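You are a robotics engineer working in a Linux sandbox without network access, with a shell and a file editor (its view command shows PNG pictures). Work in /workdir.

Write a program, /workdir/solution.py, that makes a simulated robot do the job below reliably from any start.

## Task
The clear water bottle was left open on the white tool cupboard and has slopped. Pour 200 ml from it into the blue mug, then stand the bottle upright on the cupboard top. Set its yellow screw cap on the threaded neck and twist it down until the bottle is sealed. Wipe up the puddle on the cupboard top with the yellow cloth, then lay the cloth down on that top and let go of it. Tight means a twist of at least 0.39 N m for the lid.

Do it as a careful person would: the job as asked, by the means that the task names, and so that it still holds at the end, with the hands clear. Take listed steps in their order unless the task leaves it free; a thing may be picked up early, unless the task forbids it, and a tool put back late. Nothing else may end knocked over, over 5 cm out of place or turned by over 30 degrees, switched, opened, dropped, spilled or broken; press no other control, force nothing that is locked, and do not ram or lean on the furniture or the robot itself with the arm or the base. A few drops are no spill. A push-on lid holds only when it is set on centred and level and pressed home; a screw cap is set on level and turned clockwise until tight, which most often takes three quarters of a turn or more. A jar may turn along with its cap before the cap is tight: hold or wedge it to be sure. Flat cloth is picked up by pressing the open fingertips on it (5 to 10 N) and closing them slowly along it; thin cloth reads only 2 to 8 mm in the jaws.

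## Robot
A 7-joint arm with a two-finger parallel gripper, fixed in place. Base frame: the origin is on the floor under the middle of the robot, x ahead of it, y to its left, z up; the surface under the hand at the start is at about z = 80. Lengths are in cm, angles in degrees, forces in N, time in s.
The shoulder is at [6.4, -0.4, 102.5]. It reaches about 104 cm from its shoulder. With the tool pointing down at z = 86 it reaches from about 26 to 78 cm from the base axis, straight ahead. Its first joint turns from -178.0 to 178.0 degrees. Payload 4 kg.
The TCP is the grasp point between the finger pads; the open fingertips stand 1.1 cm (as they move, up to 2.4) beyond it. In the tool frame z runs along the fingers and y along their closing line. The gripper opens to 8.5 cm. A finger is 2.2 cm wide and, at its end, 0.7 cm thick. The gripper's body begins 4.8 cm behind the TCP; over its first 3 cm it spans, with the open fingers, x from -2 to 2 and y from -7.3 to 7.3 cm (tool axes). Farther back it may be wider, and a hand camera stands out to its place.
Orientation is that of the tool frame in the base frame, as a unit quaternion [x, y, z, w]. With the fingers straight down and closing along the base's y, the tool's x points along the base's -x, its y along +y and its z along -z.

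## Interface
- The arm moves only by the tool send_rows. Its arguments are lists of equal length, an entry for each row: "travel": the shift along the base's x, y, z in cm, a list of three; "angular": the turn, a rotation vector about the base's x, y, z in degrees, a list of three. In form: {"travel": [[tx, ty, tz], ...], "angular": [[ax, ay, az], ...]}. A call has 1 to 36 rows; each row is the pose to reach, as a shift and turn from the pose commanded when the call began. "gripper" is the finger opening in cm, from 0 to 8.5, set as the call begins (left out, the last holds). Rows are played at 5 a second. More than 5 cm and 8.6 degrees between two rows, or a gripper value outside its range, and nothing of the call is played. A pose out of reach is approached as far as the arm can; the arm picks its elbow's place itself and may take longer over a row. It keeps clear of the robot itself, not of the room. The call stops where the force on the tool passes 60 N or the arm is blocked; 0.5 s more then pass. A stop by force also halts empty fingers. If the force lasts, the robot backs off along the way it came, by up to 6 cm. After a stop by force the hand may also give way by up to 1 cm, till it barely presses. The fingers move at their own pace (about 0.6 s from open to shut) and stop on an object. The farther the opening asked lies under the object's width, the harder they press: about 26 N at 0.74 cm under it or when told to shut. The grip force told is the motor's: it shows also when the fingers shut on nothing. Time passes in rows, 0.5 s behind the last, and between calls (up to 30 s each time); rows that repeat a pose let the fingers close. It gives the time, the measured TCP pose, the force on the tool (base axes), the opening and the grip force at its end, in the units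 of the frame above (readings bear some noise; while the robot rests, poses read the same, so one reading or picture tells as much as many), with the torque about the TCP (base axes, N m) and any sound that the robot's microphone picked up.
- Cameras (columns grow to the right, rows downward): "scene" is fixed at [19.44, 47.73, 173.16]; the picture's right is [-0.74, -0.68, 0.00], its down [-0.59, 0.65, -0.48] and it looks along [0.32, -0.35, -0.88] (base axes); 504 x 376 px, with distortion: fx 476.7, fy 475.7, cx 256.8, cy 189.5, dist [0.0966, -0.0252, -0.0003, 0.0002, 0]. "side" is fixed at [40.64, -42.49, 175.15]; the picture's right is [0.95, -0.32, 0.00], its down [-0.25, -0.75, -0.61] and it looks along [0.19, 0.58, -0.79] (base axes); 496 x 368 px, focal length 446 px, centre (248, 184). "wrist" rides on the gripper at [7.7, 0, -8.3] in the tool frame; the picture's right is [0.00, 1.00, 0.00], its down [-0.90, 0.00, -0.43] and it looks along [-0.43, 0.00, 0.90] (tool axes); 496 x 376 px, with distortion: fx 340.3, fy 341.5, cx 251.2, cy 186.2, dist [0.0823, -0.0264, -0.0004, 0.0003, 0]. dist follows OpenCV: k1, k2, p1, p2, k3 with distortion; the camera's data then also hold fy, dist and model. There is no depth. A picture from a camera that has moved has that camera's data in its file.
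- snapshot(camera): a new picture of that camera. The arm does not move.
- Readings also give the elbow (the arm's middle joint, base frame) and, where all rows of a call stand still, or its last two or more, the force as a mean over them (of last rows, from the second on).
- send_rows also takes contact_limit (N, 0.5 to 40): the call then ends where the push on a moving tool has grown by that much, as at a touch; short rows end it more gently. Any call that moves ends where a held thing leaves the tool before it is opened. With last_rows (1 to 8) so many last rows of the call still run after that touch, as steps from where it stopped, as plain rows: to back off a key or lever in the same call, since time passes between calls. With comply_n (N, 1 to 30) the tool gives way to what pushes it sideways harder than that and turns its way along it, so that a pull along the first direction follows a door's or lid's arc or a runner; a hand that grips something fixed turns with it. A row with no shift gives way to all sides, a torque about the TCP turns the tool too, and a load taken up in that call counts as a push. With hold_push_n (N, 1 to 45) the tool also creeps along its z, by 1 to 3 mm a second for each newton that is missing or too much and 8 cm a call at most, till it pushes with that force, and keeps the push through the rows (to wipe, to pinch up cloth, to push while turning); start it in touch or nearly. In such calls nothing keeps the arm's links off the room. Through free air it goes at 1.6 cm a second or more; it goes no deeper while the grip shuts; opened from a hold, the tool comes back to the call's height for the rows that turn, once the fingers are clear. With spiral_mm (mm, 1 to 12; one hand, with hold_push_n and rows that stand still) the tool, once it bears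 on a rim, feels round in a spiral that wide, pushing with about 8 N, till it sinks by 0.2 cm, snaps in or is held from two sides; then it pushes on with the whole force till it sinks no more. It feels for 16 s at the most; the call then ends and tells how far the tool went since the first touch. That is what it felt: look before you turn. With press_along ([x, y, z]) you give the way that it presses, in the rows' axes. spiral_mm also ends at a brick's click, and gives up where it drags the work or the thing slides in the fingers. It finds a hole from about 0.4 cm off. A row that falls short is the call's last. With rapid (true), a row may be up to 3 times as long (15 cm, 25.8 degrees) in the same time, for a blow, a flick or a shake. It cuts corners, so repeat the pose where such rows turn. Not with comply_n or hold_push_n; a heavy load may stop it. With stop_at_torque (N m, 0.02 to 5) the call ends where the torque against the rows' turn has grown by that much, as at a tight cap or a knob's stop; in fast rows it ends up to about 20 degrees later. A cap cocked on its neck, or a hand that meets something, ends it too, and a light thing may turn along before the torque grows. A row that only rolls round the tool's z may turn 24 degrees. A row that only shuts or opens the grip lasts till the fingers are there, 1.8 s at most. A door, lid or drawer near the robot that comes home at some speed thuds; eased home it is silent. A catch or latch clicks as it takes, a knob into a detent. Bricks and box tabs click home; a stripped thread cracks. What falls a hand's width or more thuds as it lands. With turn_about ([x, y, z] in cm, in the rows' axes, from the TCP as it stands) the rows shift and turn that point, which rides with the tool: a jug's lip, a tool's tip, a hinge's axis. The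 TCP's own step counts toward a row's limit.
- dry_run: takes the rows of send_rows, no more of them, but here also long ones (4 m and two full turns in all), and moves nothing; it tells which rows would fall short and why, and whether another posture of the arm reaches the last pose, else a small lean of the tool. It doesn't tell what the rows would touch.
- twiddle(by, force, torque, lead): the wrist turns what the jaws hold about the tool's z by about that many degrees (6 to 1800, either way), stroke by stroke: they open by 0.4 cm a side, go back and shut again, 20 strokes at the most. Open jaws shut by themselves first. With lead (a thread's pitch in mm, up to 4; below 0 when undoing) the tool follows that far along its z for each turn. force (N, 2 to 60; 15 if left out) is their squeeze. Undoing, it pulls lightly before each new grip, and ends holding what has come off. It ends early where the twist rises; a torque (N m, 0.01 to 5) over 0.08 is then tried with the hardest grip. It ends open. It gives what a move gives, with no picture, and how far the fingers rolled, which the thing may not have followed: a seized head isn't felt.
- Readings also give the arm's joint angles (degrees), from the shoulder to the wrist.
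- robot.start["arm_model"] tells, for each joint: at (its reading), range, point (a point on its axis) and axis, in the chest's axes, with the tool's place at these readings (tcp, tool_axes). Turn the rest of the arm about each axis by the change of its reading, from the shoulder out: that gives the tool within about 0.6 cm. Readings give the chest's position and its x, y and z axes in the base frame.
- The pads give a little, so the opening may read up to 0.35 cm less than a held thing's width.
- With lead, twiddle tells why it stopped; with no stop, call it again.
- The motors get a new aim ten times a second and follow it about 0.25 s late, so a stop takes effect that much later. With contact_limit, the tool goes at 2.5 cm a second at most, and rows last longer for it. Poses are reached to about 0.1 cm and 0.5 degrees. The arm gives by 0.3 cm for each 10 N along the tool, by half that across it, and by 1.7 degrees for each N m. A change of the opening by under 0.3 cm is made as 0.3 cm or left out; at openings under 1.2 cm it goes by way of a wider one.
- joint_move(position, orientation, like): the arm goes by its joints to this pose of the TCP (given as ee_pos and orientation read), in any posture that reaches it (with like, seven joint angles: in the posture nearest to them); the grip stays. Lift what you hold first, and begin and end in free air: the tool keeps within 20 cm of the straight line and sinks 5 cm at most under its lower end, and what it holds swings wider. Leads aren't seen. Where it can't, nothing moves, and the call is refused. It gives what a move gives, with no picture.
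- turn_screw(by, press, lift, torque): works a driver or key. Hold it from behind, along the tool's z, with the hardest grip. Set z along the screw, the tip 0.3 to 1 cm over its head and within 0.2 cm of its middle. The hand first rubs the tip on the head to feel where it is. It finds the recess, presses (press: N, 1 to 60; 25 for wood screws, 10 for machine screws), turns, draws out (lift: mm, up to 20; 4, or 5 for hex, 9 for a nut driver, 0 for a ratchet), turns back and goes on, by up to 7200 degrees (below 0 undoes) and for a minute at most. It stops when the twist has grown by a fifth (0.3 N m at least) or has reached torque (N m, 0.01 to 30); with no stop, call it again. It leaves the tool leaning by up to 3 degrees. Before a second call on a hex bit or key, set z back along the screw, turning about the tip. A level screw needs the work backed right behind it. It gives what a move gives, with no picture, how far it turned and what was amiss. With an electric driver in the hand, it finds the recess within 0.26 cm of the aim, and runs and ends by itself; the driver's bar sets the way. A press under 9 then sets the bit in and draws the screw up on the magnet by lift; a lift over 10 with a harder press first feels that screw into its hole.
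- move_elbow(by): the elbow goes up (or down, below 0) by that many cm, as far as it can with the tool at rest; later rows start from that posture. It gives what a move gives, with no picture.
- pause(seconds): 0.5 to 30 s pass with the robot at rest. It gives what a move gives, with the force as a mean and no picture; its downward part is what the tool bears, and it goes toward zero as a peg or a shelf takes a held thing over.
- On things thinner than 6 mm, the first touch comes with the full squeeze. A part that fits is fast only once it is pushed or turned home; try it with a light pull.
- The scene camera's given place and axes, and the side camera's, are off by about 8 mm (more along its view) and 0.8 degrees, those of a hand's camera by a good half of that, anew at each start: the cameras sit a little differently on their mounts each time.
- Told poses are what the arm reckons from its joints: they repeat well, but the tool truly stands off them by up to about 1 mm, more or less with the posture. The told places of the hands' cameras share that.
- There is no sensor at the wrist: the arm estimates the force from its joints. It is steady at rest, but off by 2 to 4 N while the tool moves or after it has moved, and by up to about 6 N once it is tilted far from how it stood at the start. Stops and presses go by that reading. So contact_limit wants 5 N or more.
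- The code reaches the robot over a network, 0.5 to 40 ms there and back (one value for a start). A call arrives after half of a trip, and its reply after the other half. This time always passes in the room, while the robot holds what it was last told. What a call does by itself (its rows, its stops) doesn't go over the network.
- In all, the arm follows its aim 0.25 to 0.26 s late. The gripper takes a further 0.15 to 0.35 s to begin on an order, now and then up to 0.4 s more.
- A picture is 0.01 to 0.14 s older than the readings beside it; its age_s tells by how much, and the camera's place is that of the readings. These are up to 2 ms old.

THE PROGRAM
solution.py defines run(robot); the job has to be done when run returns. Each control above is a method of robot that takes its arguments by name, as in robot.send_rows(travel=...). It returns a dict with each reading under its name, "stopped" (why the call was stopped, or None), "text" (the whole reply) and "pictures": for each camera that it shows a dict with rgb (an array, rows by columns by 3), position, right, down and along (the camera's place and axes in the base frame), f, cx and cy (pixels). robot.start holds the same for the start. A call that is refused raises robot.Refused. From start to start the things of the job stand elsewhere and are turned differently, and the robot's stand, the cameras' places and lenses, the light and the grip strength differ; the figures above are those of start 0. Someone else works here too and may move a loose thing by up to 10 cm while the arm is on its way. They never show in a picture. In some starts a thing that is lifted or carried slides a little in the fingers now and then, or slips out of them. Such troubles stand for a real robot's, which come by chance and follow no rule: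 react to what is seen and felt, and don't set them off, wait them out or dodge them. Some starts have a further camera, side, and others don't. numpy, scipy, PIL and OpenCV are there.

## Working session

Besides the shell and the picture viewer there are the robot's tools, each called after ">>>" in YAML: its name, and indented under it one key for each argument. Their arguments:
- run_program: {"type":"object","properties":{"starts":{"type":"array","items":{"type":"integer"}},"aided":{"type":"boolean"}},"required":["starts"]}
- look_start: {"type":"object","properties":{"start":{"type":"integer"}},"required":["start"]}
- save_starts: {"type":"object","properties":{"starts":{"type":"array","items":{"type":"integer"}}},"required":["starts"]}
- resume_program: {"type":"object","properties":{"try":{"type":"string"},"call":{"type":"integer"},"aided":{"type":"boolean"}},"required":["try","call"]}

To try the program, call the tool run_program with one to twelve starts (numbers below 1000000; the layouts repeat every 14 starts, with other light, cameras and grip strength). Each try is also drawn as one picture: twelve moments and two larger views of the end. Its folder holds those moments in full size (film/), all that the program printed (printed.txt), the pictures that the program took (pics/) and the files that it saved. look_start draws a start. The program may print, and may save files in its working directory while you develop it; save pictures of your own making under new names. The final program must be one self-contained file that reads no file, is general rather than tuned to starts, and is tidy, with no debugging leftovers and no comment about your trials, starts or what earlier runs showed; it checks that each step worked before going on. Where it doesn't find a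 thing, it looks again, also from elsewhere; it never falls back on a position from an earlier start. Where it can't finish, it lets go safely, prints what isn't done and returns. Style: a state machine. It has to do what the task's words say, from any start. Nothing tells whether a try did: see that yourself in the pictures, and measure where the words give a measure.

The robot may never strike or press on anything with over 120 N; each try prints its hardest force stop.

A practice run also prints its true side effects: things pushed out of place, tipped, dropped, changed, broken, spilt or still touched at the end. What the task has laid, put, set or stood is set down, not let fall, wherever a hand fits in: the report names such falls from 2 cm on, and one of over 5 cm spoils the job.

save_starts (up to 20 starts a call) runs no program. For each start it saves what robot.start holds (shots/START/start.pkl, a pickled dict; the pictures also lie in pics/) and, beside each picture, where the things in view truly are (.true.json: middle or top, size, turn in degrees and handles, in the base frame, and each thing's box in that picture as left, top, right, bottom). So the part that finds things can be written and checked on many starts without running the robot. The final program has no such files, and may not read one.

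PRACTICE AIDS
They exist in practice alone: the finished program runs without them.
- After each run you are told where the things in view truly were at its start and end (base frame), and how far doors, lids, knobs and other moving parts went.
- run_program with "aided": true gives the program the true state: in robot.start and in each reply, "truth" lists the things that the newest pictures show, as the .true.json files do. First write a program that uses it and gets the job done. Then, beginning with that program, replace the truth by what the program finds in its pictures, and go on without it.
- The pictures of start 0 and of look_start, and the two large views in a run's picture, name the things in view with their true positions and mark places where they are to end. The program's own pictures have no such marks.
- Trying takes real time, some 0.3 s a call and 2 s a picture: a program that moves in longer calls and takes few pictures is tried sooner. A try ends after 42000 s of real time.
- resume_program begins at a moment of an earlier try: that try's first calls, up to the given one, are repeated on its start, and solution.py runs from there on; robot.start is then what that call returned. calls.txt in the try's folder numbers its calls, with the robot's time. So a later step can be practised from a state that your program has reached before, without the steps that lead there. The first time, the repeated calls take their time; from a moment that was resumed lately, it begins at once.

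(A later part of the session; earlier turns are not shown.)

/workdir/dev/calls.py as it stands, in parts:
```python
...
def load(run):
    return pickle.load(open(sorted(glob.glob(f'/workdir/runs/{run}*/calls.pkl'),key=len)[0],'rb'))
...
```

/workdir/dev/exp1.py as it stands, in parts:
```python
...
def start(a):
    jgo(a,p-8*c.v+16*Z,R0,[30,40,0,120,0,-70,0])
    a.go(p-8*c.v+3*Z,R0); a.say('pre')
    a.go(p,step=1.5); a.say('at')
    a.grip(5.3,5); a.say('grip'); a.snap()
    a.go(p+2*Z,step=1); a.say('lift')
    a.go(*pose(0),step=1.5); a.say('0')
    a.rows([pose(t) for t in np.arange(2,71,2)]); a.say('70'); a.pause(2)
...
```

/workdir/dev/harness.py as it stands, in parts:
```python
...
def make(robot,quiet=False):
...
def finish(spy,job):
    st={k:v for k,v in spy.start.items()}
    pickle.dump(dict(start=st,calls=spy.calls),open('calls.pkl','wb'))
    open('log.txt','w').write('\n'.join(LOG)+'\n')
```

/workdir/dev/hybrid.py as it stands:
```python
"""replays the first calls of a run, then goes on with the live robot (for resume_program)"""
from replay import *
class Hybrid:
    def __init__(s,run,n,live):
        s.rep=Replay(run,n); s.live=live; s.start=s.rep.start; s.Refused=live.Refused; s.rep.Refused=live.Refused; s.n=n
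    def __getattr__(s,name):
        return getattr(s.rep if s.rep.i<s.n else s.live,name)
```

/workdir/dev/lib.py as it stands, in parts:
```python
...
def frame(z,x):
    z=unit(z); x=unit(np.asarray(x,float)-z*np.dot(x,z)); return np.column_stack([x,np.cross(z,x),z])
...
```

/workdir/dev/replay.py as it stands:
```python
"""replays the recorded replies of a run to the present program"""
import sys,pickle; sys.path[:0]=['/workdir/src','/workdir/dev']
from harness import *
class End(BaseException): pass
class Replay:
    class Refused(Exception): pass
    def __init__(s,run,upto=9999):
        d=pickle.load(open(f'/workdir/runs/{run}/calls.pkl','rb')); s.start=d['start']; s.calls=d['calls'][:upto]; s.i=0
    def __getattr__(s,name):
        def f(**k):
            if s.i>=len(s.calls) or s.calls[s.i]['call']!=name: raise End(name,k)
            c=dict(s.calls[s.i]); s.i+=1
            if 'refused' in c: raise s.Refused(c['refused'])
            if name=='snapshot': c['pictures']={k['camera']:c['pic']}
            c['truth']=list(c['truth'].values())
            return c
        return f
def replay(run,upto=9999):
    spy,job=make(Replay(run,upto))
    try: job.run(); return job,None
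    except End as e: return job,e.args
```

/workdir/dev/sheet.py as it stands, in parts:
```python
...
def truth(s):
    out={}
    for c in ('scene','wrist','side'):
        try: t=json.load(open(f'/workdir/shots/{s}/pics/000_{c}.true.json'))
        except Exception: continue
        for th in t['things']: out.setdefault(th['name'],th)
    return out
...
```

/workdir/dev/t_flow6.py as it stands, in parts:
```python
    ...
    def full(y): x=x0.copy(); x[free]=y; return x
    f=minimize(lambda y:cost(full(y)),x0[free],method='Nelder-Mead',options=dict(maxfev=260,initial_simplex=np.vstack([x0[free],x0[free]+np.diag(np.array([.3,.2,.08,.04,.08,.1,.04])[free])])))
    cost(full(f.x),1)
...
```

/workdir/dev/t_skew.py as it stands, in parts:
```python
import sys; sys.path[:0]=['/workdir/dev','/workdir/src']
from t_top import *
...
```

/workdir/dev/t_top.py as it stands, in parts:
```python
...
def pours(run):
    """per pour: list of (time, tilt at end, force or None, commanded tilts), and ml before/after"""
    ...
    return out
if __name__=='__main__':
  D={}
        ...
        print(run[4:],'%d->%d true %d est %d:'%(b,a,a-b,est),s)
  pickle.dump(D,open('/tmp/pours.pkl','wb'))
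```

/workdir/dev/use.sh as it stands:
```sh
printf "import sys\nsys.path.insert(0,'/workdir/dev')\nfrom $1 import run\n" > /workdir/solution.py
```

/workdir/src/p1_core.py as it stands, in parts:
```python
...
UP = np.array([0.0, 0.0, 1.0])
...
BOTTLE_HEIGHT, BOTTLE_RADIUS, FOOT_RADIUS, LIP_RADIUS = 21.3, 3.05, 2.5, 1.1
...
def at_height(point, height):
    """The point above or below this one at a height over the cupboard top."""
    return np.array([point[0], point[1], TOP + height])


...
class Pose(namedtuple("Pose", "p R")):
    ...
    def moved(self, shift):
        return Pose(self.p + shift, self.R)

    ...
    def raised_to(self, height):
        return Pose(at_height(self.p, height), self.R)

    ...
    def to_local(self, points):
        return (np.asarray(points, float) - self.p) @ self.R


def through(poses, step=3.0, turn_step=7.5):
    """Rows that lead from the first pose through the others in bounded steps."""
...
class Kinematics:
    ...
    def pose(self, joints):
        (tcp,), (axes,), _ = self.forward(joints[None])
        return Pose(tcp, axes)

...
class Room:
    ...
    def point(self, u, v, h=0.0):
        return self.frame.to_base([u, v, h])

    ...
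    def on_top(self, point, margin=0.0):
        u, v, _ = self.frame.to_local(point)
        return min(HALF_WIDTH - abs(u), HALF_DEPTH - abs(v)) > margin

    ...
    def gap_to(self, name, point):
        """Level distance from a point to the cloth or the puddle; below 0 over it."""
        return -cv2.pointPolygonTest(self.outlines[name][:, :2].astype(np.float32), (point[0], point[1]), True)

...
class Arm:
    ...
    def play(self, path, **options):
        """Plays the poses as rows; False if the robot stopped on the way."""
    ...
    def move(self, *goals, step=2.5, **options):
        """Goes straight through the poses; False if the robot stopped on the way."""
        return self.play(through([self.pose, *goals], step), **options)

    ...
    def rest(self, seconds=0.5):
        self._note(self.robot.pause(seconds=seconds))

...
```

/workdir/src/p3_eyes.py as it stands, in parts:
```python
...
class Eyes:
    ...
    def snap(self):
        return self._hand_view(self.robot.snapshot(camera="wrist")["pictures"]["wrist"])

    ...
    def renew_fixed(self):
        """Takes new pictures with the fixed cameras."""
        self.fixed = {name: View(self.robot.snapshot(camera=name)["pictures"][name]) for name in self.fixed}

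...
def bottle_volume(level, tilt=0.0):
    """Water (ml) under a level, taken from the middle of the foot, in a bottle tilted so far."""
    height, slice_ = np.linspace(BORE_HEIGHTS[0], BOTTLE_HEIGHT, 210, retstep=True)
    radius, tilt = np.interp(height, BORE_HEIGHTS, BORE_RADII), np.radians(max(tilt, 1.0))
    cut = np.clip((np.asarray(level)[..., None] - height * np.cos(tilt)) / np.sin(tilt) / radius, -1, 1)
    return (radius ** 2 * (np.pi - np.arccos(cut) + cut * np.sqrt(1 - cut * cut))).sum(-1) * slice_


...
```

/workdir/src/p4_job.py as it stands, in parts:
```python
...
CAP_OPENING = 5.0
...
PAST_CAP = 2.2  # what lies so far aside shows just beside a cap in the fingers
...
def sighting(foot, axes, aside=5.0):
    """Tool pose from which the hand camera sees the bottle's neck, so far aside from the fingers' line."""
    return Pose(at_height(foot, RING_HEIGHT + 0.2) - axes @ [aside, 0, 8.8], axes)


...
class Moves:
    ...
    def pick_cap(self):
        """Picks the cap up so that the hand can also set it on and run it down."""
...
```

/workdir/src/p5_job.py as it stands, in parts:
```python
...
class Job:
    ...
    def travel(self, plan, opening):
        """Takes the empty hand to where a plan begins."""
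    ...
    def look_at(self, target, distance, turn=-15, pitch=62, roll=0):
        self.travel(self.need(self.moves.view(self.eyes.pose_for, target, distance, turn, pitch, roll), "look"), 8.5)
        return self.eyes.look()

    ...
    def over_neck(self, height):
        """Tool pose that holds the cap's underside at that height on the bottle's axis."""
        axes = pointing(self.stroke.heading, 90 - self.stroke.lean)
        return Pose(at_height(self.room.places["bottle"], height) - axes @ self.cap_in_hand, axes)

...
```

```bash
cd /workdir; ls; ls dev; ls runs | tr '\n' ' '; grep -rn -i "dribbl\|slow" --include=*.py --include=*.md --include=*.txt src_bak* dev *.py 2>/dev/null | cut -c1-220 | head -20
```

```text
dev
pics
runs
shots
solution.py
solution_041.py
solution_053.py
src
src_bak1
src_bak2
src_bak3
src_bak4
start0
view
__pycache__
build.py
calls.py
corner.py
corner2.py
ed.py
exp1.py
exp10.py
exp11.py
exp12.py
exp13.py
exp14.py
exp15.py
exp16.py
exp2.py
exp3.py
exp4.py
exp5.py
exp6.py
exp7.py
exp8.py
exp9.py
exp_cal.py
exp_hook.py
exp_hop.py
exp_leak.py
exp_pour.py
exp_rub.py
exp_slip.py
exp_tw.py
fur.py
harness.py
hybrid.py
k1.py
lay.py
lib.py
m1.py
mont.py
pics.py
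pics2.py
rect.py
replay.py
sheet.py
stage1.py
stage_cap.py
t_dbg.py
t_false.py
t_fill.py
t_fill0.py
t_fits.py
t_fix.py
t_flow.py
t_flow2.py
t_flow3.py
t_flow4.py
t_flow5.py
t_flow6.py
t_fur.py
t_marks.py
t_meter.py
t_mug.py
t_mug2.py
t_plan.py
t_pud.py
t_pud2.py
t_ring.py
t_ring2.py
t_setcap.py
t_setcap2.py
t_skew.py
t_tilt2.py
t_tilts.py
t_top.py
t_twist.py
t_twist2.py
use.sh
002_start0 003_start0 004_start0 005_start0 006_start0 007_start0 008_start0 009_start0 010_start0 011_start0 012_start0 013_start0 014_start0 015_start0 016_start0 017_start0 017_start1 017_start14 017_start2 017_start28 017_start3 017_start4 017_start5 017_start6 017_start7 017_start8 017_start9 018_start0 019_start0 020_start0 021_start0 022_start14 022_start3 022_start4 022_start7 023_start0 024_start0 025_start0 026_start0 027_start0 027_start1 027_start2 027_start3 028_start0 028_start1 028_start2 028_start4 028_start5 028_start6 028_start7 028_start8 029_start0 030_start0 031_start0 031_start1 031_start2 032_start0 033_start0 034_start0 034_start1 034_start2 035_start3 035_start4 035_start5 036_start3 037_start20 037_start21 037_start22 037_start23 037_start24 037_start25 037_start26 037_start27 037_start29 037_start3 037_start30 037_start31 038_start0 038_start3 039_start0 039_start2 039_start3 039_start6 040_start3 041_start101 042_start11 042_start20 042_start22 042_start26 042_start31 042_start9 043_start20 044_start20 045_start20 046_start20 047_start20 048_start20 049_start20 049_start4 049_start5 049_start9 050_start5 051_start5 052_start43 052_start44 052_start49 052_start50 052_start52 052_start55 053_start1022 053_start1024 053_start1025 053_start1028 053_start1033 053_start1034 054_start1034 
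```

```bash
cd /workdir; grep -n -i -B2 -A22 "def meter_out" src_bak1/*.py src_bak2/*.py solution_041.py | grep -i '"""\|#' | cut -c1-200; cat dev/exp_pour.py | head -50; for r in 031_start0 034_start0 034_start1 034_start2 035_start4; do echo $r; cat runs/$r/printed.txt | cut -c1-200 | head -8; done
```

```text
src_bak1/p5_job.py-205-        """Tips the bottle in a few brisk steps, weighing it between them; gives the tilt it ends at."""
src_bak2/p5_job.py-228-        """Tips the bottle in a few steps, weighing it between them; gives the tilt it ends at.
src_bak2/p5_job.py-230-        A large pour cannot be reckoned closely, so it is aimed a little short."""
solution_041.py-1440-        """Tips the bottle in a few steps, weighing it between them; gives the tilt it ends at.
solution_041.py-1442-        A large pour cannot be reckoned closely, so it is aimed a little short."""
from harness import *
def run(robot):
    spy,job=make(robot); arm=job.arm
    Flow.safe_tilt=lambda s:72.0
    job.eyes.water_in_hand=lambda:None
    def meter(flow,pose_at,tilt):
        up=pose_at(0).R.T@UP; T=lambda: np.degrees(np.arccos((arm.pose.R@up)[2]))
        flow.time,flow.tilt=arm.time,T(); rec=[(0,arm.time,T(),arm.force[2])]
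        def turn(ts):
            arm.play([pose_at(a) for a in ts]); flow.turned(len(ts),T(),arm.time); rec.append((len(ts),arm.time,T(),arm.force[2])); return ts[-1]
        while flow.poured<197 and tilt<100:
            tilt=turn([tilt+(3 if flow.poured<5 else 2)])
            for i in range(5):
                arm.rest(); flow.weighed(arm.force[2],arm.time); rec.append((0,arm.time,T(),arm.force[2]))
                if flow.poured>197 or (i==2 and rec[-1][3]-rec[-3][3]<0.025): break
        tilt=turn([tilt-5*i for i in range(1,5)])
        pickle.dump(rec,open('rec.pkl','wb')); print('poured',flow.poured,'first',flow._mean(flow.first),tilt+20)
        return tilt
    job.meter_out=meter
    def check():
        spy.state='check_mug'
        for turn,pitch in ((10,54),(-35,54),(-10,66)): job.look_at(at_height(job.room.places['mug'],7),24,turn,pitch)
    check.__name__='check_mug'; job.check_mug=check
    try: job.run()
    finally: finish(spy,job)
031_start0
Not done: seal the bottle, wipe up the puddle, lay the cloth down.

weights [238.53 106.01] levels [11.47   nan] vols [304.15    nan] fill 304.7098440261616
poured true 132.5 flow 199.6 first 309.9 skew 0.45 mug [210.53 212.78]
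034_start0
2 [[48.6  49.7  50.8  51.8  52.8  53.9  54.9  56.   57.   58.   59.1  60.1  61.1  62.2  63.2  64.2 ]
 [73.76 85.99 85.88 85.88 85.88 85.88 85.88 85.88 85.88 85.88 85.88 85.88 85.88 85.88 85.88 85.88]
 [-3.7  -5.6  -5.38 -5.19 -5.06 -5.01 -4.95 -4.91 -4.87 -4.83 -4.81 -4.79 -4.75 -4.76 -4.72 -4.7 ]]
Not done: seal the bottle, wipe up the puddle, lay the cloth down.
034_start1
8 [[50.   52.3  53.3  54.3  55.3  56.4  57.4  58.4  59.4  60.5  61.5  62.5  63.5  64.5  65.6  66.6 ]
 [23.83 80.17 80.12 80.12 80.12 80.12 80.12 80.12 80.12 80.12 80.12 80.12 80.12 80.12 80.12 80.12]
 [-3.6  -4.4  -4.34 -4.29 -4.21 -4.19 -4.13 -4.08 -4.05 -4.06 -4.02 -4.02 -4.   -3.99 -3.96 -3.95]]
Not done: seal the bottle, wipe up the puddle, lay the cloth down.
034_start2
9 [[41.9  44.4  45.4  46.4  47.4  48.5  49.5  50.5  51.5  52.5  53.5  54.5  55.5  56.6  57.6  58.6 ]
 [24.09 85.93 85.76 85.76 85.76 85.76 85.76 85.76 85.76 85.76 85.76 85.76 85.76 85.76 85.76 85.76]
 [ 0.3  -0.2   0.12  0.34  0.49  0.59  0.67  0.7   0.74  0.76  0.78  0.8   0.83  0.85  0.87  0.88]]
Not done: seal the bottle, wipe up the puddle, lay the cloth down.
035_start4
poured 202.90079829362242 first 341.50635653805705 91.0
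Not done: pour the water, stand the bottle up, seal the bottle, wipe up the puddle, lay the cloth down.
```

```bash
cd /workdir; ls runs/035_start4/pics runs/035_start5/pics runs/031_start0/pics | tr '\n' ' '; python3 - <<'E'
import cv2,numpy as np,glob
ims=[]
for r in ['035_start4','035_start5','031_start0','034_start1']:
    f=sorted(glob.glob(f'/workdir/runs/{r}/pics/*wrist.png'))[-2]; ims.append(cv2.resize(cv2.imread(f),(496,376)))
cv2.imwrite('/workdir/view/a.png',np.vstack([np.hstack(ims[:2]),np.hstack(ims[2:])]))
E
```

```text
ls: cannot access 'runs/035_start4/pics': No such file or directory
ls: cannot access 'runs/035_start5/pics': No such file or directory
ls: cannot access 'runs/031_start0/pics': No such file or directory
Traceback (most recent call last):
  File "<stdin>", line 4, in <module>
IndexError: list index out of range
```

View /workdir/view/a.png

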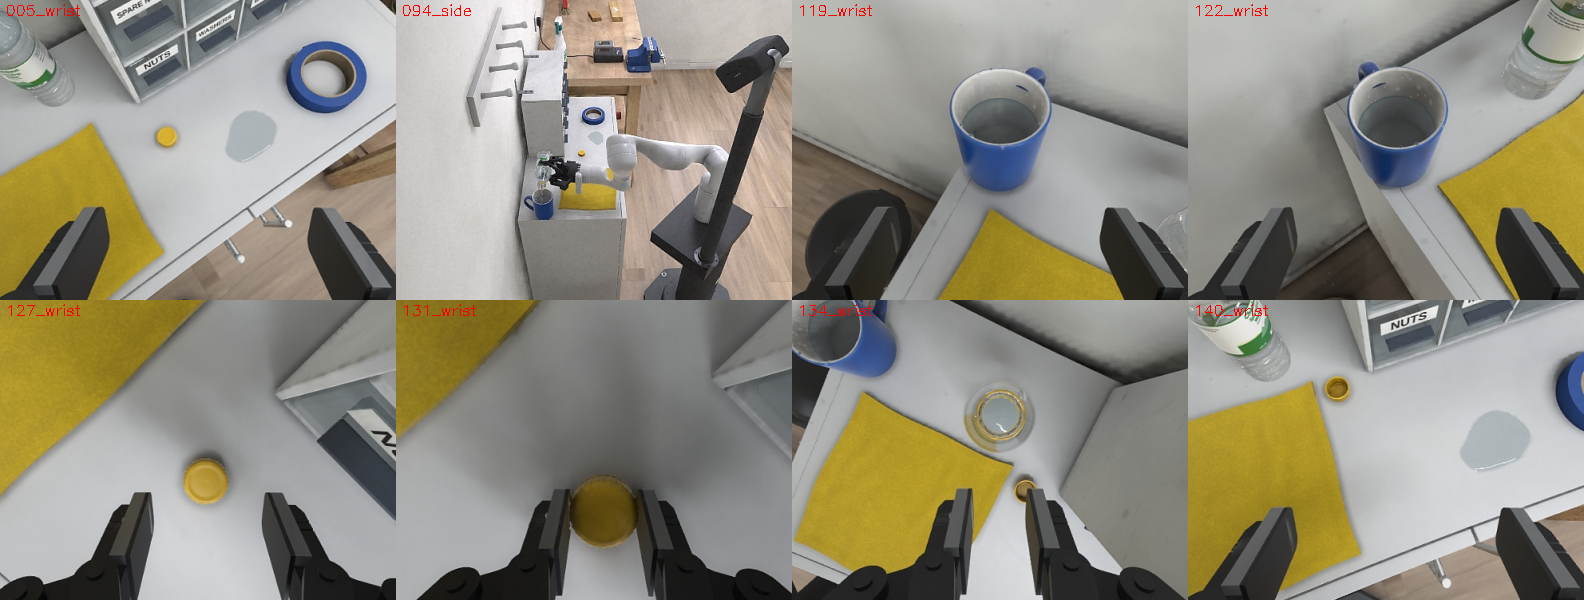

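```bash
cd /workdir; python3 - <<'E'
import cv2,numpy as np,sys
sys.path.insert(0,'dev'); from calls import load
ims=[]
for r in ['035_start4','035_start5','031_start0','034_start1','034_start0','034_start2']:
    cs=[c for c in load(r)['calls'] if c['call']=='snapshot' and c['args']['camera']=='wrist']; ims.append(cv2.resize(np.array(cs[-1]['pic']['rgb'])[...,::-1],(496,376)))
cv2.imwrite('/workdir/view/a.png',np.vstack([np.hstack(ims[:3]),np.hstack(ims[3:])]))
E
```

```text
(no output)
```

View /workdir/view/a.png

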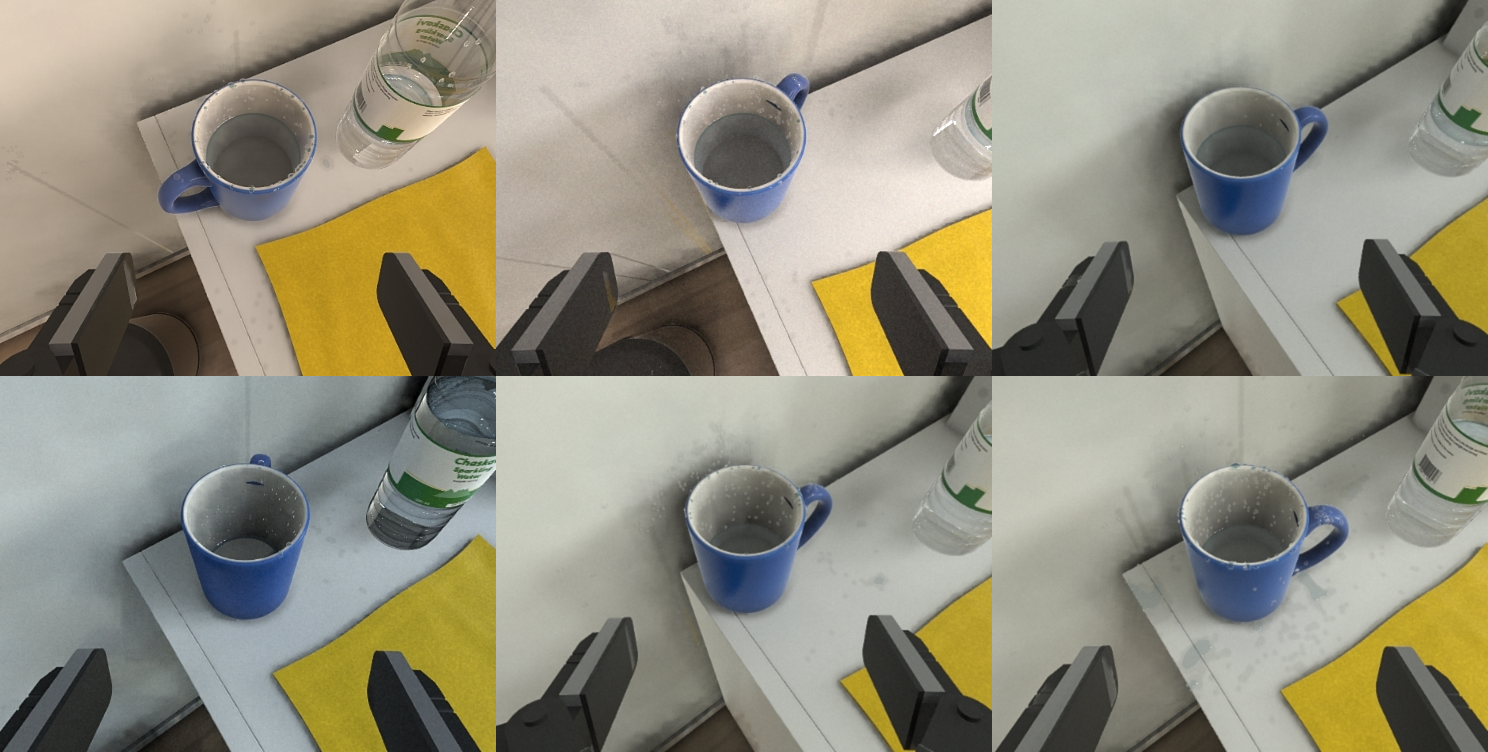

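```bash
cd /workdir; nproc; cat > dev/t_flow7.py <<'E'
"""global fit of the flow model to weighings and mug readings, all pours"""
import sys,pickle; sys.path[:0]=['/workdir/dev','/workdir/src']
from p5_job import *
from scipy.optimize import minimize
np.set_printoptions(precision=1,suppress=True,linewidth=200)
D=pickle.load(open('/tmp/pours.pkl','rb')); D={k:v for k,v in D.items() if v and k[:3] not in('050','051')}
def conv(rec):
    out=[]; i=[k for k,r in enumerate(rec) if r[1]>55][0]
    for k in range(i+1,len(rec)):
        a,c=rec[k-1],rec[k]
        if c[2] is not None: out.append((c[0]-a[0],[c[1]],c[2],c[1]-a[1]))
        else:
            t=np.array(c[3])
            if t[-1]<20: break
            end=rec[k+1][1] if k+1<len(rec) and rec[k+1][2] is not None else c[1]
            out.append((c[0]-a[0],t+np.linspace(0,end-t[-1],len(t)),None,0))
    return out
P={k:[(conv(r),a-b) for r,b,a,e in v] for k,v in D.items()}
heads=np.linspace(0,8,161)
def held(lip=1.1): return np.array([bottle_volume(BOTTLE_HEIGHT*np.cos(np.radians(t))-lip*np.sin(np.radians(t))+heads,t) for t in range(121)])
HELD=held()
FILLS,SKEWS=np.arange(300,440,2.),np.arange(-1.6,2.5,.2)
FILL,SKEW=np.array(list(product(FILLS,SKEWS))).T
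def table(p): return np.array([np.interp(np.arange(500),p['sc']*h,np.minimum(p['K']*np.maximum(heads-p['h0'],0)**p['n'],p['top'])) for h in HELD])
def sim(rec,tab,p,start,ml):
    left=start.copy(); rests=[]; lag,mid=p['lag'],p['mid']; state=dict(x=0.,v=0.,t=None,w=0.)
    def drain(left,sec,f):
        n=int(sec/0.08)+1
        for m in (np.arange(n)+.5)*sec/n:
            t=f(m); s=state
            if s['t'] is None: s['t']=t
            s['t']+=(t-s['t'])*(1-np.exp(-sec/n/max(p['tau'],1e-3)))
            left=left-sec/n*map_coordinates(tab,[s['t']+SKEW,left],order=1,mode='nearest')
        return left
    for dt,T,F,da in rec:
        if F is None:
            end=dt-0.5+lag; n=len(T)-1; left=drain(left,dt,lambda m:np.interp(m,end+.2*np.arange(-n,1),T)); rests.append([])
        else:
            left=drain(left,dt-mid,lambda m:T[0])
            if abs(da)<0.3: rests[-1].append(p['gain']*F/0.00981+left+(p['b1'] if not rests[-1] else 0))
            left=drain(left,mid,lambda m:T[0])
    mis=sum(5*np.log1p(((r-np.median(r,axis=0))/2.6)**2).sum(0) for r in map(np.array,rests) if len(r)>1)
    return mis+((SKEW-p['sk'])/p['sks'])**2+2*np.log(p['sks']),start-left,rests
def lse(m,axis=None): lo=m.min(); return -2*np.log(np.exp((lo-m)/2).sum(axis)+1e-300)+lo
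def cost(p,show=0):
    tab=table(p); tot=0; errs=[[],[]]
    for k,v in P.items():
        prior=((FILLS-370)/30)**2; gone=0
        for j,(rec,ml) in enumerate(v):
            mis,Pd,rests=sim(rec,tab,p,FILL-gone,ml); m2=mis+np.repeat(prior,len(SKEWS)); w=np.exp((m2.min()-m2)/2)
            e=np.average(Pd,weights=w); sd=np.sqrt(np.average((Pd-e)**2,weights=w)); errs[j>0].append(ml-e)
            m3=mis+((Pd-ml)/2.2)**2; prior=prior+lse(m3.reshape(len(FILLS),-1),1); gone+=ml
            if show>1:
                b=(m2+((Pd-ml)/2.2)**2).argmin(); print('  ',k,'true %.0f est %.0f sd %.0f | fill %.0f skew %.1f'%(ml,e,sd,FILL[b],SKEW[b]),[np.round(np.array(r)[:,b]-np.median(np.array(r)[:,b])).astype(int).tolist() for r in rests if len(r)>1])
        tot+=lse(prior)
    if show: print({k:round(v,3) for k,v in p.items()},'%.1f'%tot,[(round(np.mean(e),1),round(np.std(e),1)) for e in errs],flush=True)
    return tot
P0=dict(K=30,n=2,h0=0,top=200,sc=1,lag=.25,mid=.5,gain=1,b1=0,sk=0,sks=1,tau=0.01)
ST=dict(K=4,n=.25,h0=.1,top=20,sc=.04,lag=.08,mid=.12,gain=.05,b1=1,sk=.4,sks=-.3,tau=.1)
def fit(free,p0=P0,n=250):
    x0=np.array([p0[k] for k in free],float)
    f=minimize(lambda y:cost({**p0,**dict(zip(free,y))}),x0,method='Nelder-Mead',options=dict(maxfev=n,initial_simplex=np.vstack([x0,x0+np.diag([ST[k] for k in free])])))
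    p={**p0,**dict(zip(free,f.x))}; cost(p,1); return p
if __name__=='__main__':
    import time; t=time.time(); cost(P0,2); print(time.time()-t)
E
python3 dev/t_flow7.py
```

```text
2
   042_start11 true 180 est 182 sd 6 | fill 314 skew -1.2 [[-1, 0, 0, 0], [0, 1, 0, -1], [0, 0]]
   042_start11 true 16 est 19 sd 4 | fill 306 skew -0.8 [[1, 1, -1, -4], [0, -1, 1]]
   042_start20 true 214 est 182 sd 5 | fill 372 skew 0.6 [[9, 3, -3, -3], [-1, 1]]
   042_start22 true 177 est 180 sd 11 | fill 338 skew -0.4 [[0, 1, -5], [-1, 0, 0, 1], [1, -1]]
   042_start22 true 23 est 20 sd 5 | fill 324 skew -0.0 [[1, -1, 1, -2], [-1, 1]]
   042_start26 true 174 est 180 sd 6 | fill 394 skew 0.4 [[-2, 1, 1, -1], [0, 0]]
   042_start26 true 36 est 24 sd 7 | fill 388 skew 0.4 [[23, 0, 0, -2], [0, 0]]
   042_start31 true 173 est 182 sd 14 | fill 312 skew -1.0 [[-1, -3, 1, 4], [1, -1, 1, -2], [0, -1, 0]]
   042_start31 true 26 est 27 sd 5 | fill 310 skew -1.4 [[-1, 0, 2, 0], [0, 0, 1, -1], [1, -1]]
   042_start9 true 187 est 180 sd 6 | fill 338 skew -0.4 [[0, 2, 0, -3], [-3, 0, 0, 0], [0, 0]]
   042_start9 true 12 est 10 sd 6 | fill 338 skew -0.4 [[0, 1, -1, 0]]
   049_start20 true 179 est 173 sd 6 | fill 380 skew 0.6 [[0, 1, 0, -3], [-1, 1]]
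   049_start20 true 13 est 19 sd 4 | fill 378 skew 0.6 [[-2, 0, 0]]
   049_start20 true 4 est 6 sd 5 | fill 388 skew 0.6 [[-1, 1]]
   049_start4 true 186 est 173 sd 5 | fill 348 skew 0.2 [[2, 0, 0, -3], [0, -1, 1]]
   049_start4 true 4 est 11 sd 5 | fill 348 skew 0.4 [[-3, 0, 0, 1]]
   049_start4 true 11 est 8 sd 5 | fill 350 skew -0.2 [[1, 0, 0, 0]]
   049_start5 true 172 est 171 sd 5 | fill 352 skew -0.4 [[0, 0, 0, -2], [-2, 0, 2]]
   049_start5 true 18 est 25 sd 4 | fill 340 skew -0.0 [[-3, 0, 0, 0]]
   049_start5 true 8 est 10 sd 5 | fill 348 skew -0.4 [[-1, 0, 1, 0], [0, 0]]
   049_start9 true 171 est 174 sd 10 | fill 330 skew -0.0 [[1, 0, -4], [-2, 0, 4, 0], [0, 0]]
   049_start9 true 22 est 24 sd 6 | fill 332 skew 0.4 [[-2, 2, 1, -1]]
   049_start9 true 6 est 7 sd 4 | fill 332 skew -0.6 [[1, -1, -1, 1], [0, 0]]
   052_start43 true 179 est 175 sd 5 | fill 332 skew -1.6 [[0, 0, 0, -2], [0, 0, 1, -1], [0, -1, 0]]
   052_start43 true 29 est 22 sd 4 | fill 312 skew -1.2 [[0, 1, 0, -1], [2, 1, -1, -1]]
   052_start44 true 170 est 184 sd 19 | fill 310 skew -1.4 [[-4, -1, 1, 5], [2, 0, -2, 0], [-1, 1]]
   052_start44 true 27 est 32 sd 4 | fill 302 skew -1.6 [[-1, 0, 3, 0], [0, -1, 1, 1, 2, -1, -2]]
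   052_start49 true 152 est 174 sd 9 | fill 338 skew -0.0 [[-7, 2, 2, -2], [-2, 2]]
   052_start49 true 42 est 46 sd 4 | fill 338 skew -0.6 [[-1, 0, 1, 0]]
   052_start50 true 185 est 175 sd 5 | fill 366 skew 0.4 [[1, 2, -1, -2], [0, -1, 0]]
   052_start50 true 15 est 15 sd 6 | fill 368 skew 0.2 [[-1, 1, 1, -1]]
   052_start52 true 170 est 176 sd 5 | fill 344 skew -0.6 [[-1, 0, 1, 0], [-2, 2]]
   052_start52 true 32 est 30 sd 4 | fill 338 skew -0.6 [[0, 0, 0, -1]]
   052_start55 true 182 est 176 sd 6 | fill 332 skew -1.2 [[0, 0, 1, -1], [0, 1, 0, -3], [2, -2]]
   052_start55 true 8 est 19 sd 6 | fill 320 skew -0.6 [[-3, 0, 0, 0]]
   052_start55 true 18 est 13 sd 5 | fill 318 skew -1.2 [[-1, 0, 1, 0], [1, 0, 0, -1]]
   054_start1034 true 187 est 175 sd 5 | fill 396 skew -0.4 [[2, 0, 0, -1], [5, 2, -2, -2]]
   054_start1034 true 25 est 15 sd 5 | fill 398 skew -0.4 [[21, -1, 1, -1], [2, 1, -1, -2], [-2, 2]]
{'K': 30, 'n': 2, 'h0': 0, 'top': 200, 'sc': 1, 'lag': 0.25, 'mid': 0.5, 'gain': 1, 'b1': 0, 'sk': 0, 'sks': 1, 'tau': 0.01} 259.7 [(np.float64(1.5), np.float64(11.9)), (np.float64(-0.3), np.float64(5.5))]
0.29897499084472656
```

```bash
cd /workdir; cat > /tmp/f1.py <<'E'
import sys; sys.path[:0]=['/workdir/dev']
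from t_flow7 import *
if sys.argv[1]=='a':
    p=fit(['K','n','h0','sk','sks'],n=200); p=fit(['K','n','h0','sk','sks','sc','top'],{**p,'top':60},300); cost(p,2)
else:
    p=fit(['K','n','h0','sk','sks','sc','lag','mid','gain','b1'],{**P0,'n':1.6,'h0':.15},700); cost(p,2)
E
(python3 /tmp/f1.py a > /tmp/a.txt &  python3 /tmp/f1.py b > /tmp/b.txt; wait); grep -v '^  ' /tmp/a.txt; cat /tmp/b.txt | cut -c1-200
```

```text
{'K': np.float64(50.095), 'n': np.float64(1.382), 'h0': np.float64(0.272), 'top': 200, 'sc': 1, 'lag': 0.25, 'mid': 0.5, 'gain': 1, 'b1': 0, 'sk': np.float64(-1.295), 'sks': np.float64(0.188), 'tau': 0.01} 166.6 [(np.float64(0.5), np.float64(10.2)), (np.float64(1.2), np.float64(3.8))]
{'K': np.float64(47.812), 'n': np.float64(1.597), 'h0': np.float64(0.17), 'top': np.float64(77.896), 'sc': np.float64(1.014), 'lag': 0.25, 'mid': 0.5, 'gain': 1, 'b1': 0, 'sk': np.float64(-1.363), 'sks': np.float64(0.158), 'tau': 0.01} 162.3 [(np.float64(-0.6), np.float64(9.8)), (np.float64(0.7), np.float64(3.5))]
{'K': np.float64(47.812), 'n': np.float64(1.597), 'h0': np.float64(0.17), 'top': np.float64(77.896), 'sc': np.float64(1.014), 'lag': 0.25, 'mid': 0.5, 'gain': 1, 'b1': 0, 'sk': np.float64(-1.363), 'sks': np.float64(0.158), 'tau': 0.01} 162.3 [(np.float64(-0.6), np.float64(9.8)), (np.float64(0.7), np.float64(3.5))]
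{'K': np.float64(47.881), 'n': np.float64(2.576), 'h0': np.float64(0.301), 'top': 200, 'sc': np.float64(1.113), 'lag': np.float64(-0.055), 'mid': np.float64(0.125), 'gain': np.float64(0.64), 'b1': np.
   042_start11 true 180 est 187 sd 8 | fill 310 skew 0.6 [[1, 0, 0, 0], [-1, 1, 1, -1], [0, 0]]
   042_start11 true 16 est 11 sd 1 | fill 312 skew 0.6 [[2, 0, 0, -2], [1, -1, 0]]
   042_start20 true 214 est 196 sd 6 | fill 412 skew 0.6 [[3, 1, -2, -1], [-2, 2]]
   042_start22 true 177 est 169 sd 8 | fill 356 skew 0.6 [[0, 1, -1], [1, 0, -1, 0], [2, -2]]
   042_start22 true 23 est 19 sd 1 | fill 358 skew 0.6 [[2, 0, 0, -2], [0, 0]]
   042_start26 true 174 est 168 sd 6 | fill 438 skew 0.6 [[-2, 0, 1, 0], [0, 0]]
   042_start26 true 36 est 32 sd 1 | fill 438 skew 0.6 [[17, 0, 0, -2], [1, -1]]
   042_start31 true 173 est 170 sd 8 | fill 318 skew 0.6 [[0, -2, 0, 2], [1, -1, 1, -1], [1, -1, 0]]
   042_start31 true 26 est 28 sd 2 | fill 316 skew 0.6 [[0, -1, 1, 0], [2, 0, 0, -2], [2, -2]]
   042_start9 true 187 est 186 sd 9 | fill 360 skew 0.6 [[-1, 0, 0, 0], [0, 0, 0, -1], [1, -1]]
   042_start9 true 12 est 9 sd 1 | fill 362 skew 0.6 [[1, 0, -1, 0]]
   049_start20 true 179 est 175 sd 7 | fill 428 skew 0.6 [[0, 1, 0, -1], [-1, 1]]
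   049_start20 true 13 est 10 sd 1 | fill 430 skew 0.6 [[0, 0, 0]]
   049_start20 true 4 est 1 sd 0 | fill 430 skew 0.6 [[-1, 1]]
   049_start4 true 186 est 182 sd 6 | fill 386 skew 0.6 [[0, 0, 0, -1], [0, 0, 2]]
   049_start4 true 4 est 2 sd 0 | fill 386 skew 0.6 [[-1, 0, 0, 1]]
   049_start4 true 11 est 11 sd 1 | fill 386 skew 0.6 [[2, 0, 0, 0]]
   049_start5 true 172 est 188 sd 6 | fill 372 skew 0.6 [[-3, -1, 1, 1], [-3, 0, 3]]
   049_start5 true 18 est 13 sd 1 | fill 374 skew 0.6 [[-1, 0, 0, 0]]
   049_start5 true 8 est 7 sd 1 | fill 374 skew 0.6 [[0, 0, 0, 0], [1, -1]]
   049_start9 true 171 est 167 sd 10 | fill 360 skew 0.6 [[0, 0, -2], [0, 0, 2, -1], [2, -2]]
   049_start9 true 22 est 11 sd 1 | fill 366 skew 0.6 [[-2, 0, 0, 0]]
   049_start9 true 6 est 10 sd 1 | fill 364 skew 0.6 [[2, 0, 0, 0], [1, -1]]
   052_start43 true 179 est 174 sd 9 | fill 326 skew 0.6 [[1, 0, 0, -1], [1, 0, 0, -2], [1, 0, 0]]
   052_start43 true 29 est 33 sd 2 | fill 324 skew 0.6 [[1, 0, 0, -1], [5, 1, -1, -2]]
   052_start44 true 170 est 171 sd 6 | fill 304 skew 0.6 [[-1, -1, 1, 3], [1, 0, -1, 0], [0, 0]]
   052_start44 true 27 est 30 sd 2 | fill 300 skew 0.6 [[0, -1, 1, 0], [3, 0, 0, 0, 0, -2, -3]]
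   052_start49 true 152 est 179 sd 12 | fill 364 skew 0.6 [[-7, 0, 1, 0], [-2, 2]]
   052_start49 true 42 est 43 sd 2 | fill 362 skew 0.6 [[2, 0, 0, -2]]
   052_start50 true 185 est 181 sd 6 | fill 410 skew 0.6 [[0, 1, 0, 0], [0, 0, 2]]
   052_start50 true 15 est 12 sd 1 | fill 410 skew 0.6 [[0, 0, 0, -1]]
   052_start52 true 170 est 195 sd 7 | fill 356 skew 0.6 [[-3, -1, 1, 2], [-2, 2]]
   052_start52 true 32 est 28 sd 2 | fill 358 skew 0.6 [[1, 0, 0, -1]]
   052_start55 true 182 est 176 sd 8 | fill 332 skew 0.6 [[0, 0, 0, 0], [0, 0, 0, -2], [1, -1]]
   052_start55 true 8 est 5 sd 1 | fill 332 skew 0.6 [[-1, 0, 0, 1]]
   052_start55 true 18 est 21 sd 1 | fill 330 skew 0.6 [[0, -1, 0, 0], [3, 0, 0, -1]]
   054_start1034 true 187 est 176 sd 7 | fill 428 skew 0.6 [[2, 0, 0, 0], [4, 1, -1, -1]]
   054_start1034 true 25 est 20 sd 1 | fill 428 skew 0.6 [[15, 0, 0, 0], [3, 0, 0, -1], [0, 0]]
{'K': np.float64(47.881), 'n': np.float64(2.576), 'h0': np.float64(0.301), 'top': 200, 'sc': np.float64(1.113), 'lag': np.float64(-0.055), 'mid': np.float64(0.125), 'gain': np.float64(0.64), 'b1': np./workdir/dev/t_flow7.py:43: RuntimeWarning: invalid value encountered in log
  return mis+((SKEW-p['sk'])/p['sks'])**2+2*np.log(p['sks']),start-left,rests
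/workdir/dev/t_flow7.py:43: RuntimeWarning: invalid value encountered in log
  return mis+((SKEW-p['sk'])/p['sks'])**2+2*np.log(p['sks']),start-left,rests
```

```bash
cd /workdir; sed -i "s/FILLS,SKEWS=.*/FILLS,SKEWS=np.arange(290,460,2.),np.arange(-2.5,2.6,.5)/; s/\[s\['t'\]+SKEW,left\]/[s['t']+p['sk']+p['sks']*SKEW,left]/; s/return mis+((SKEW-p\['sk'\])\/p\['sks'\])\*\*2+2\*np.log(p\['sks'\]),/return mis+SKEW**2,/; s/round(v,3) for k,v/round(float(v),3) for k,v/; s/(round(np.mean(e),1),round(np.std(e),1))/'%.1f+-%.1f'%(np.mean(e),np.std(e))/; s/sks=-.3/sks=.1/" dev/t_flow7.py; cat > /tmp/f1.py <<'E'
import sys; sys.path[:0]=['/workdir/dev']
from t_flow7 import *
p={**P0,'K':48,'n':1.5,'h0':.2,'sk':-1.3,'sks':.25,'top':100}
if sys.argv[1]=='a':
    p=fit(['K','h0','sk','sks','sc','top'],p,300); cost(p,2)
else:
    p=fit(['K','n','h0','sk','sks','sc','top','lag','mid','gain','b1'],p,900); cost(p,2)
E
(python3 /tmp/f1.py a > /tmp/a.txt &  python3 /tmp/f1.py b > /tmp/b.txt; wait); grep -v '^  ' /tmp/b.txt; cat /tmp/a.txt | cut -c1-200
```

```text
{'K': 65.49, 'n': 1.617, 'h0': 0.571, 'top': 72.511, 'sc': 1.027, 'lag': 0.024, 'mid': -0.08, 'gain': 0.623, 'b1': 0.282, 'sk': 0.383, 'sks': 0.247, 'tau': 0.01} 101.4 ['-1.8+-10.2', '4.0+-3.4']
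{'K': 65.49, 'n': 1.617, 'h0': 0.571, 'top': 72.511, 'sc': 1.027, 'lag': 0.024, 'mid': -0.08, 'gain': 0.623, 'b1': 0.282, 'sk': 0.383, 'sks': 0.247, 'tau': 0.01} 101.4 ['-1.8+-10.2', '4.0+-3.4']
{'K': 50.817, 'n': 1.5, 'h0': 0.332, 'top': 79.649, 'sc': 1.007, 'lag': 0.25, 'mid': 0.5, 'gain': 1.0, 'b1': 0.0, 'sk': -0.605, 'sks': 0.237, 'tau': 0.01} 228.7 ['-1.9+-10.3', '0.8+-3.6']
   042_start11 true 180 est 186 sd 5 | fill 312 skew -0.5 [[-1, 0, 0, 0], [-2, 0, 0, 0], [1, -1]]
   042_start11 true 16 est 16 sd 3 | fill 314 skew 0.5 [[1, 1, -1, -4], [0, -1, 1]]
   042_start20 true 214 est 187 sd 5 | fill 404 skew 0.5 [[7, 2, -3, -2], [0, 0]]
   042_start22 true 177 est 182 sd 11 | fill 348 skew 0.5 [[0, 2, -2], [-1, 0, 0, 2], [2, -2]]
   042_start22 true 23 est 21 sd 4 | fill 350 skew 0.5 [[0, 0, 1, -1], [-1, 1]]
   042_start26 true 174 est 191 sd 7 | fill 422 skew 0.5 [[-4, -1, 1, 1], [0, 0]]
   042_start26 true 36 est 29 sd 5 | fill 424 skew 0.5 [[23, 0, 0, -2], [0, 0]]
   042_start31 true 173 est 177 sd 12 | fill 316 skew -0.5 [[-2, -3, 2, 5], [1, -1, 1, -1], [1, -1, 0]]
   042_start31 true 26 est 25 sd 4 | fill 312 skew -0.5 [[-2, -1, 2, 1], [0, 0, 1, -2], [1, -1]]
   042_start9 true 187 est 189 sd 5 | fill 350 skew 0.5 [[-1, 2, 1, -1], [-2, 0, 0, 0], [0, 0]]
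   042_start9 true 12 est 8 sd 4 | fill 352 skew 1.0 [[-1, 1, -1, 1]]
   049_start20 true 179 est 178 sd 5 | fill 412 skew 0.5 [[0, 1, 0, -1], [-1, 1]]
   049_start20 true 13 est 15 sd 4 | fill 418 skew 1.0 [[-2, 0, 0]]
   049_start20 true 4 est 1 sd 1 | fill 422 skew 0.5 [[-2, 2]]
   049_start4 true 186 est 179 sd 4 | fill 376 skew 0.0 [[1, 0, 0, -1], [1, -2, 0]]
   049_start4 true 4 est 1 sd 1 | fill 378 skew 0.5 [[-4, -1, 1, 2]]
   049_start4 true 11 est 11 sd 3 | fill 378 skew 0.0 [[1, 0, 0, 0]]
   049_start5 true 172 est 177 sd 4 | fill 366 skew 0.0 [[-1, 0, 1, 0], [0, 0, 2]]
   049_start5 true 18 est 22 sd 4 | fill 370 skew 0.0 [[-4, 0, 0, 0]]
   049_start5 true 8 est 9 sd 3 | fill 370 skew 0.0 [[-2, 0, 1, 0], [0, 0]]
   049_start9 true 171 est 175 sd 9 | fill 350 skew 0.5 [[0, 0, -3], [-1, -1, 3, 1], [1, -1]]
   049_start9 true 22 est 16 sd 6 | fill 362 skew 1.5 [[-4, 1, 0, 0]]
   049_start9 true 6 est 9 sd 3 | fill 360 skew -1.0 [[1, -1, -1, 1], [0, 0]]
   052_start43 true 179 est 179 sd 5 | fill 320 skew 0.0 [[-1, 1, 1, -1], [0, 0, 1, -1], [0, -1, 0]]
   052_start43 true 29 est 25 sd 3 | fill 318 skew -0.5 [[-1, 1, 1, -1], [2, 0, -1, 0]]
   052_start44 true 170 est 173 sd 14 | fill 304 skew -0.5 [[-4, -1, 1, 5], [0, 0, -2, 1], [0, 0]]
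   052_start44 true 27 est 31 sd 3 | fill 304 skew -1.0 [[-1, 0, 3, 0], [0, -1, 1, 1, 2, 0, 0]]
   052_start49 true 152 est 174 sd 11 | fill 362 skew -0.5 [[-9, 1, 2, -1], [0, 0]]
   052_start49 true 42 est 47 sd 3 | fill 356 skew -0.5 [[-1, 0, 0, 0]]
   052_start50 true 185 est 180 sd 5 | fill 398 skew 0.0 [[0, 1, -1, 0], [1, -2, 0]]
   052_start50 true 15 est 14 sd 4 | fill 400 skew 0.5 [[-2, 0, 1, 0]]
   052_start52 true 170 est 182 sd 4 | fill 356 skew -0.5 [[-3, -1, 1, 1], [0, 0]]
   052_start52 true 32 est 33 sd 3 | fill 354 skew 0.0 [[0, 0, 0, -1]]
   052_start55 true 182 est 181 sd 6 | fill 328 skew 0.0 [[-1, 0, 1, 0], [0, 0, 0, -1], [2, -2]]
   052_start55 true 8 est 6 sd 3 | fill 332 skew 0.5 [[-4, 0, 0, 1]]
   052_start55 true 18 est 19 sd 3 | fill 328 skew -0.5 [[-2, -1, 1, 1], [1, 0, 0, 0]]
   054_start1034 true 187 est 181 sd 5 | fill 412 skew 0.0 [[1, -1, 0, 0], [5, 1, -2, -1]]
   054_start1034 true 25 est 19 sd 3 | fill 416 skew 0.5 [[21, -1, 1, -1], [1, 0, 0, -1], [-1, 1]]
{'K': 50.817, 'n': 1.5, 'h0': 0.332, 'top': 79.649, 'sc': 1.007, 'lag': 0.25, 'mid': 0.5, 'gain': 1.0, 'b1': 0.0, 'sk': -0.605, 'sks': 0.237, 'tau': 0.01} 228.7 ['-1.9+-10.3', '0.8+-3.6']
```

```bash
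cd /workdir; cat > /tmp/f1.py <<'E'
import sys; sys.path[:0]=['/workdir/dev']
from t_flow7 import *
p={**P0,'K':48,'n':1.5,'h0':.45,'sk':0,'sks':.3,'top':200}
if sys.argv[1]=='a':
    p=fit(['K','h0'],p,80); p=fit(['K','h0','top'],{**p,'top':70},120); p=fit(['K','h0','top','lag'],p,150)
else:
    p=fit(['K','h0','sk'],p,120); p=fit(['K','h0','n'],{**p,'sk':0},120);  p=fit(['K','h0','b1'],{**p,'n':1.5},120)
E
(python3 /tmp/f1.py a > /tmp/a.txt &  python3 /tmp/f1.py b > /tmp/b.txt; wait); cat /tmp/b.txt /tmp/a.txt | cut -c1-200
```

```text
{'K': 49.597, 'n': 1.5, 'h0': 0.557, 'top': 200.0, 'sc': 1.0, 'lag': 0.25, 'mid': 0.5, 'gain': 1.0, 'b1': 0.0, 'sk': 0.396, 'sks': 0.3, 'tau': 0.01} 232.9 ['-1.2+-10.5', '0.6+-3.6']
{'K': 50.885, 'n': 1.393, 'h0': 0.523, 'top': 200.0, 'sc': 1.0, 'lag': 0.25, 'mid': 0.5, 'gain': 1.0, 'b1': 0.0, 'sk': 0.0, 'sks': 0.3, 'tau': 0.01} 234.0 ['-0.6+-10.5', '0.7+-3.7']
{'K': 50.992, 'n': 1.5, 'h0': 0.488, 'top': 200.0, 'sc': 1.0, 'lag': 0.25, 'mid': 0.5, 'gain': 1.0, 'b1': 0.607, 'sk': 0.0, 'sks': 0.3, 'tau': 0.01} 229.3 ['0.2+-10.6', '1.5+-3.5']
{'K': 49.318, 'n': 1.5, 'h0': 0.471, 'top': 200.0, 'sc': 1.0, 'lag': 0.25, 'mid': 0.5, 'gain': 1.0, 'b1': 0.0, 'sk': 0.0, 'sks': 0.3, 'tau': 0.01} 235.6 ['-0.9+-10.6', '0.6+-3.6']
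{'K': 49.838, 'n': 1.5, 'h0': 0.492, 'top': 78.036, 'sc': 1.0, 'lag': 0.25, 'mid': 0.5, 'gain': 1.0, 'b1': 0.0, 'sk': 0.0, 'sks': 0.3, 'tau': 0.01} 232.4 ['-0.8+-10.4', '0.7+-3.7']
{'K': 48.184, 'n': 1.5, 'h0': 0.467, 'top': 70.363, 'sc': 1.0, 'lag': 0.201, 'mid': 0.5, 'gain': 1.0, 'b1': 0.0, 'sk': 0.0, 'sks': 0.3, 'tau': 0.01} 229.1 ['-1.6+-10.6', '0.3+-3.7']
```

```bash
cd /workdir; cp -r src src_bak5; cat > dev/exp_drop.py <<'E'
from hybrid import *
import re
def run(robot):
    spy,job=make(Hybrid('054_start1034',108,robot)); arm,room,moves,eyes=job.arm,job.room,job.moves,job.eyes
    def stop(): return None
    stop.__name__='take_cap'; job.take_cap=stop; job.run()
    rng=np.random.default_rng(1); home=room.places['cap'].copy(); spy.state='drop'
    try:
      for k in range(12):
        plan=moves.pick_cap()
        if plan is None: print('no plan'); break
        job.travel(plan,CAP_OPENING); eyes.snap(); grip,high,job.stroke=plan.detail
        t=spy.truth['lid']; base=t['centre'][2]-80.65
        grip=grip.moved(max(base,0)*UP)
        arm.move(grip.moved(1.5*UP),grip,grip,step=2.0); arm.grip(2.5); w=arm.width; eyes.snap()
        job.cap_in_hand=arm.pose.to_local(room.places['cap'])*[1,0,1]
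        low=grip.moved(home-room.places['cap']+2*UP); arm.move(grip.moved(2*UP),low)
        rows=through([low,low.raised_to(high.height),sighting(room.places['bottle'],job.over_neck(0).R,PAST_CAP)],2.5)
        i=int(rng.integers(1,len(rows)-3)); arm.play(rows[:i]); arm.play(rows[i:i+4],gripper=3.5); at=room.frame.to_local(arm.pose.p); st=arm.stopped
        arm.move(arm.pose.raised_to(high.height)); arm.rest(1.5)
        spy.truth.pop('lid',None); job.look_at(room.point(-10,0,0),45,-20,70) ; 
        if 'lid' not in spy.truth: eyes.renew_fixed()
        if 'lid' not in spy.truth: print('lost',i,at); break
        t=spy.truth['lid']; c=np.array(t['centre']); print(k,'w',w,'row',i,len(rows),at,bool(st),'->',room.frame.to_local(c),'tilt',t.get('tilt'),'cloth gap %.1f'%room.gap_to('cloth',c))
        if not room.on_top(c) or c[2]<79: break
        job.look_at(at_height(c,0),36,-20,70); job.look_at(at_height(c,0),24,0,75)
        eyes.current.pop('cap',None); room.places['cap']=at_height(c,0)
        if 20<t.get('tilt',0)<160: break
    finally: finish(spy,job)
E
sh dev/use.sh exp_drop
```

```text
(no output)
```

>>> resume_program:
  try: "054_start1034"
  call: 108
  aided: true

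```text
start 1034: the program ran to its end; ended at 217 s after 35 calls; force stops 0; side effects: water bottle/cap was dropped, not set down; picture: runs/055_start1034/film.png
truly, at the start (base frame, cm): water bottle middle [66.9, 33.7, 90.6], turned -79.0 degrees; mug middle [51.1, 48.4, 84.7], turned 36.0 degrees; tool cupboard top top [68.3, 14.6, 80.0], turned -45.0 degrees; microfibre cloth middle [46.0, 26.5, 80.3], its own corners [[62.4, 26.3, 80.5], [46.9, 42.5, 80.3], [30.5, 26.9, 80.4], [46.0, 10.7, 80.3]], 100% lying open
truly, at the end (base frame, cm): 
truly, parts that move: top left parts cabinet drawer slides from 0 (shut) to 125 (open) mm: 0 at the start, 0 to 0 on the way, 0 at the end; middle left parts cabinet drawer slides from 0 (shut) to 125 (open) mm: 0 at the start, 0 to 0 on the way, 0 at the end; top second parts cabinet drawer slides from 0 (shut) to 125 (open) mm: 0 at the start, 0 to 0 on the way, 0 at the end; middle second parts cabinet drawer slides from 0 (shut) to 125 (open) mm: 0 at the start, 0 to 0 on the way, 0 at the end; bottom left parts cabinet drawer slides from 0 (shut) to 125 (open) mm: 0 at the start, 0 to 0 on the way, 0 at the end; top third parts cabinet drawer slides from 0 (shut) to 125 (open) mm: 0 at the start, 0 to 0 on the way, 0 at the end; bottom second parts cabinet drawer slides from 0 (shut) to 125 (open) mm: 0 at the start, 0 to 0 on the way, 0 at the end; middle third parts cabinet drawer slides from 0 (shut) to 125 (open) mm: 0 at the start, 0 to 0 on the way, 0 at the end
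The mug holds 212 ml.
Not done: seal the bottle, wipe up the puddle, lay the cloth down.
0 w 3.12 row 6 16 [-3.59 -5.08 27.23] False -> [-2.64 -1.63  0.6 ] tilt 180 cloth gap 9.5
lost 6 [-5.97 -4.33 25.36]
```

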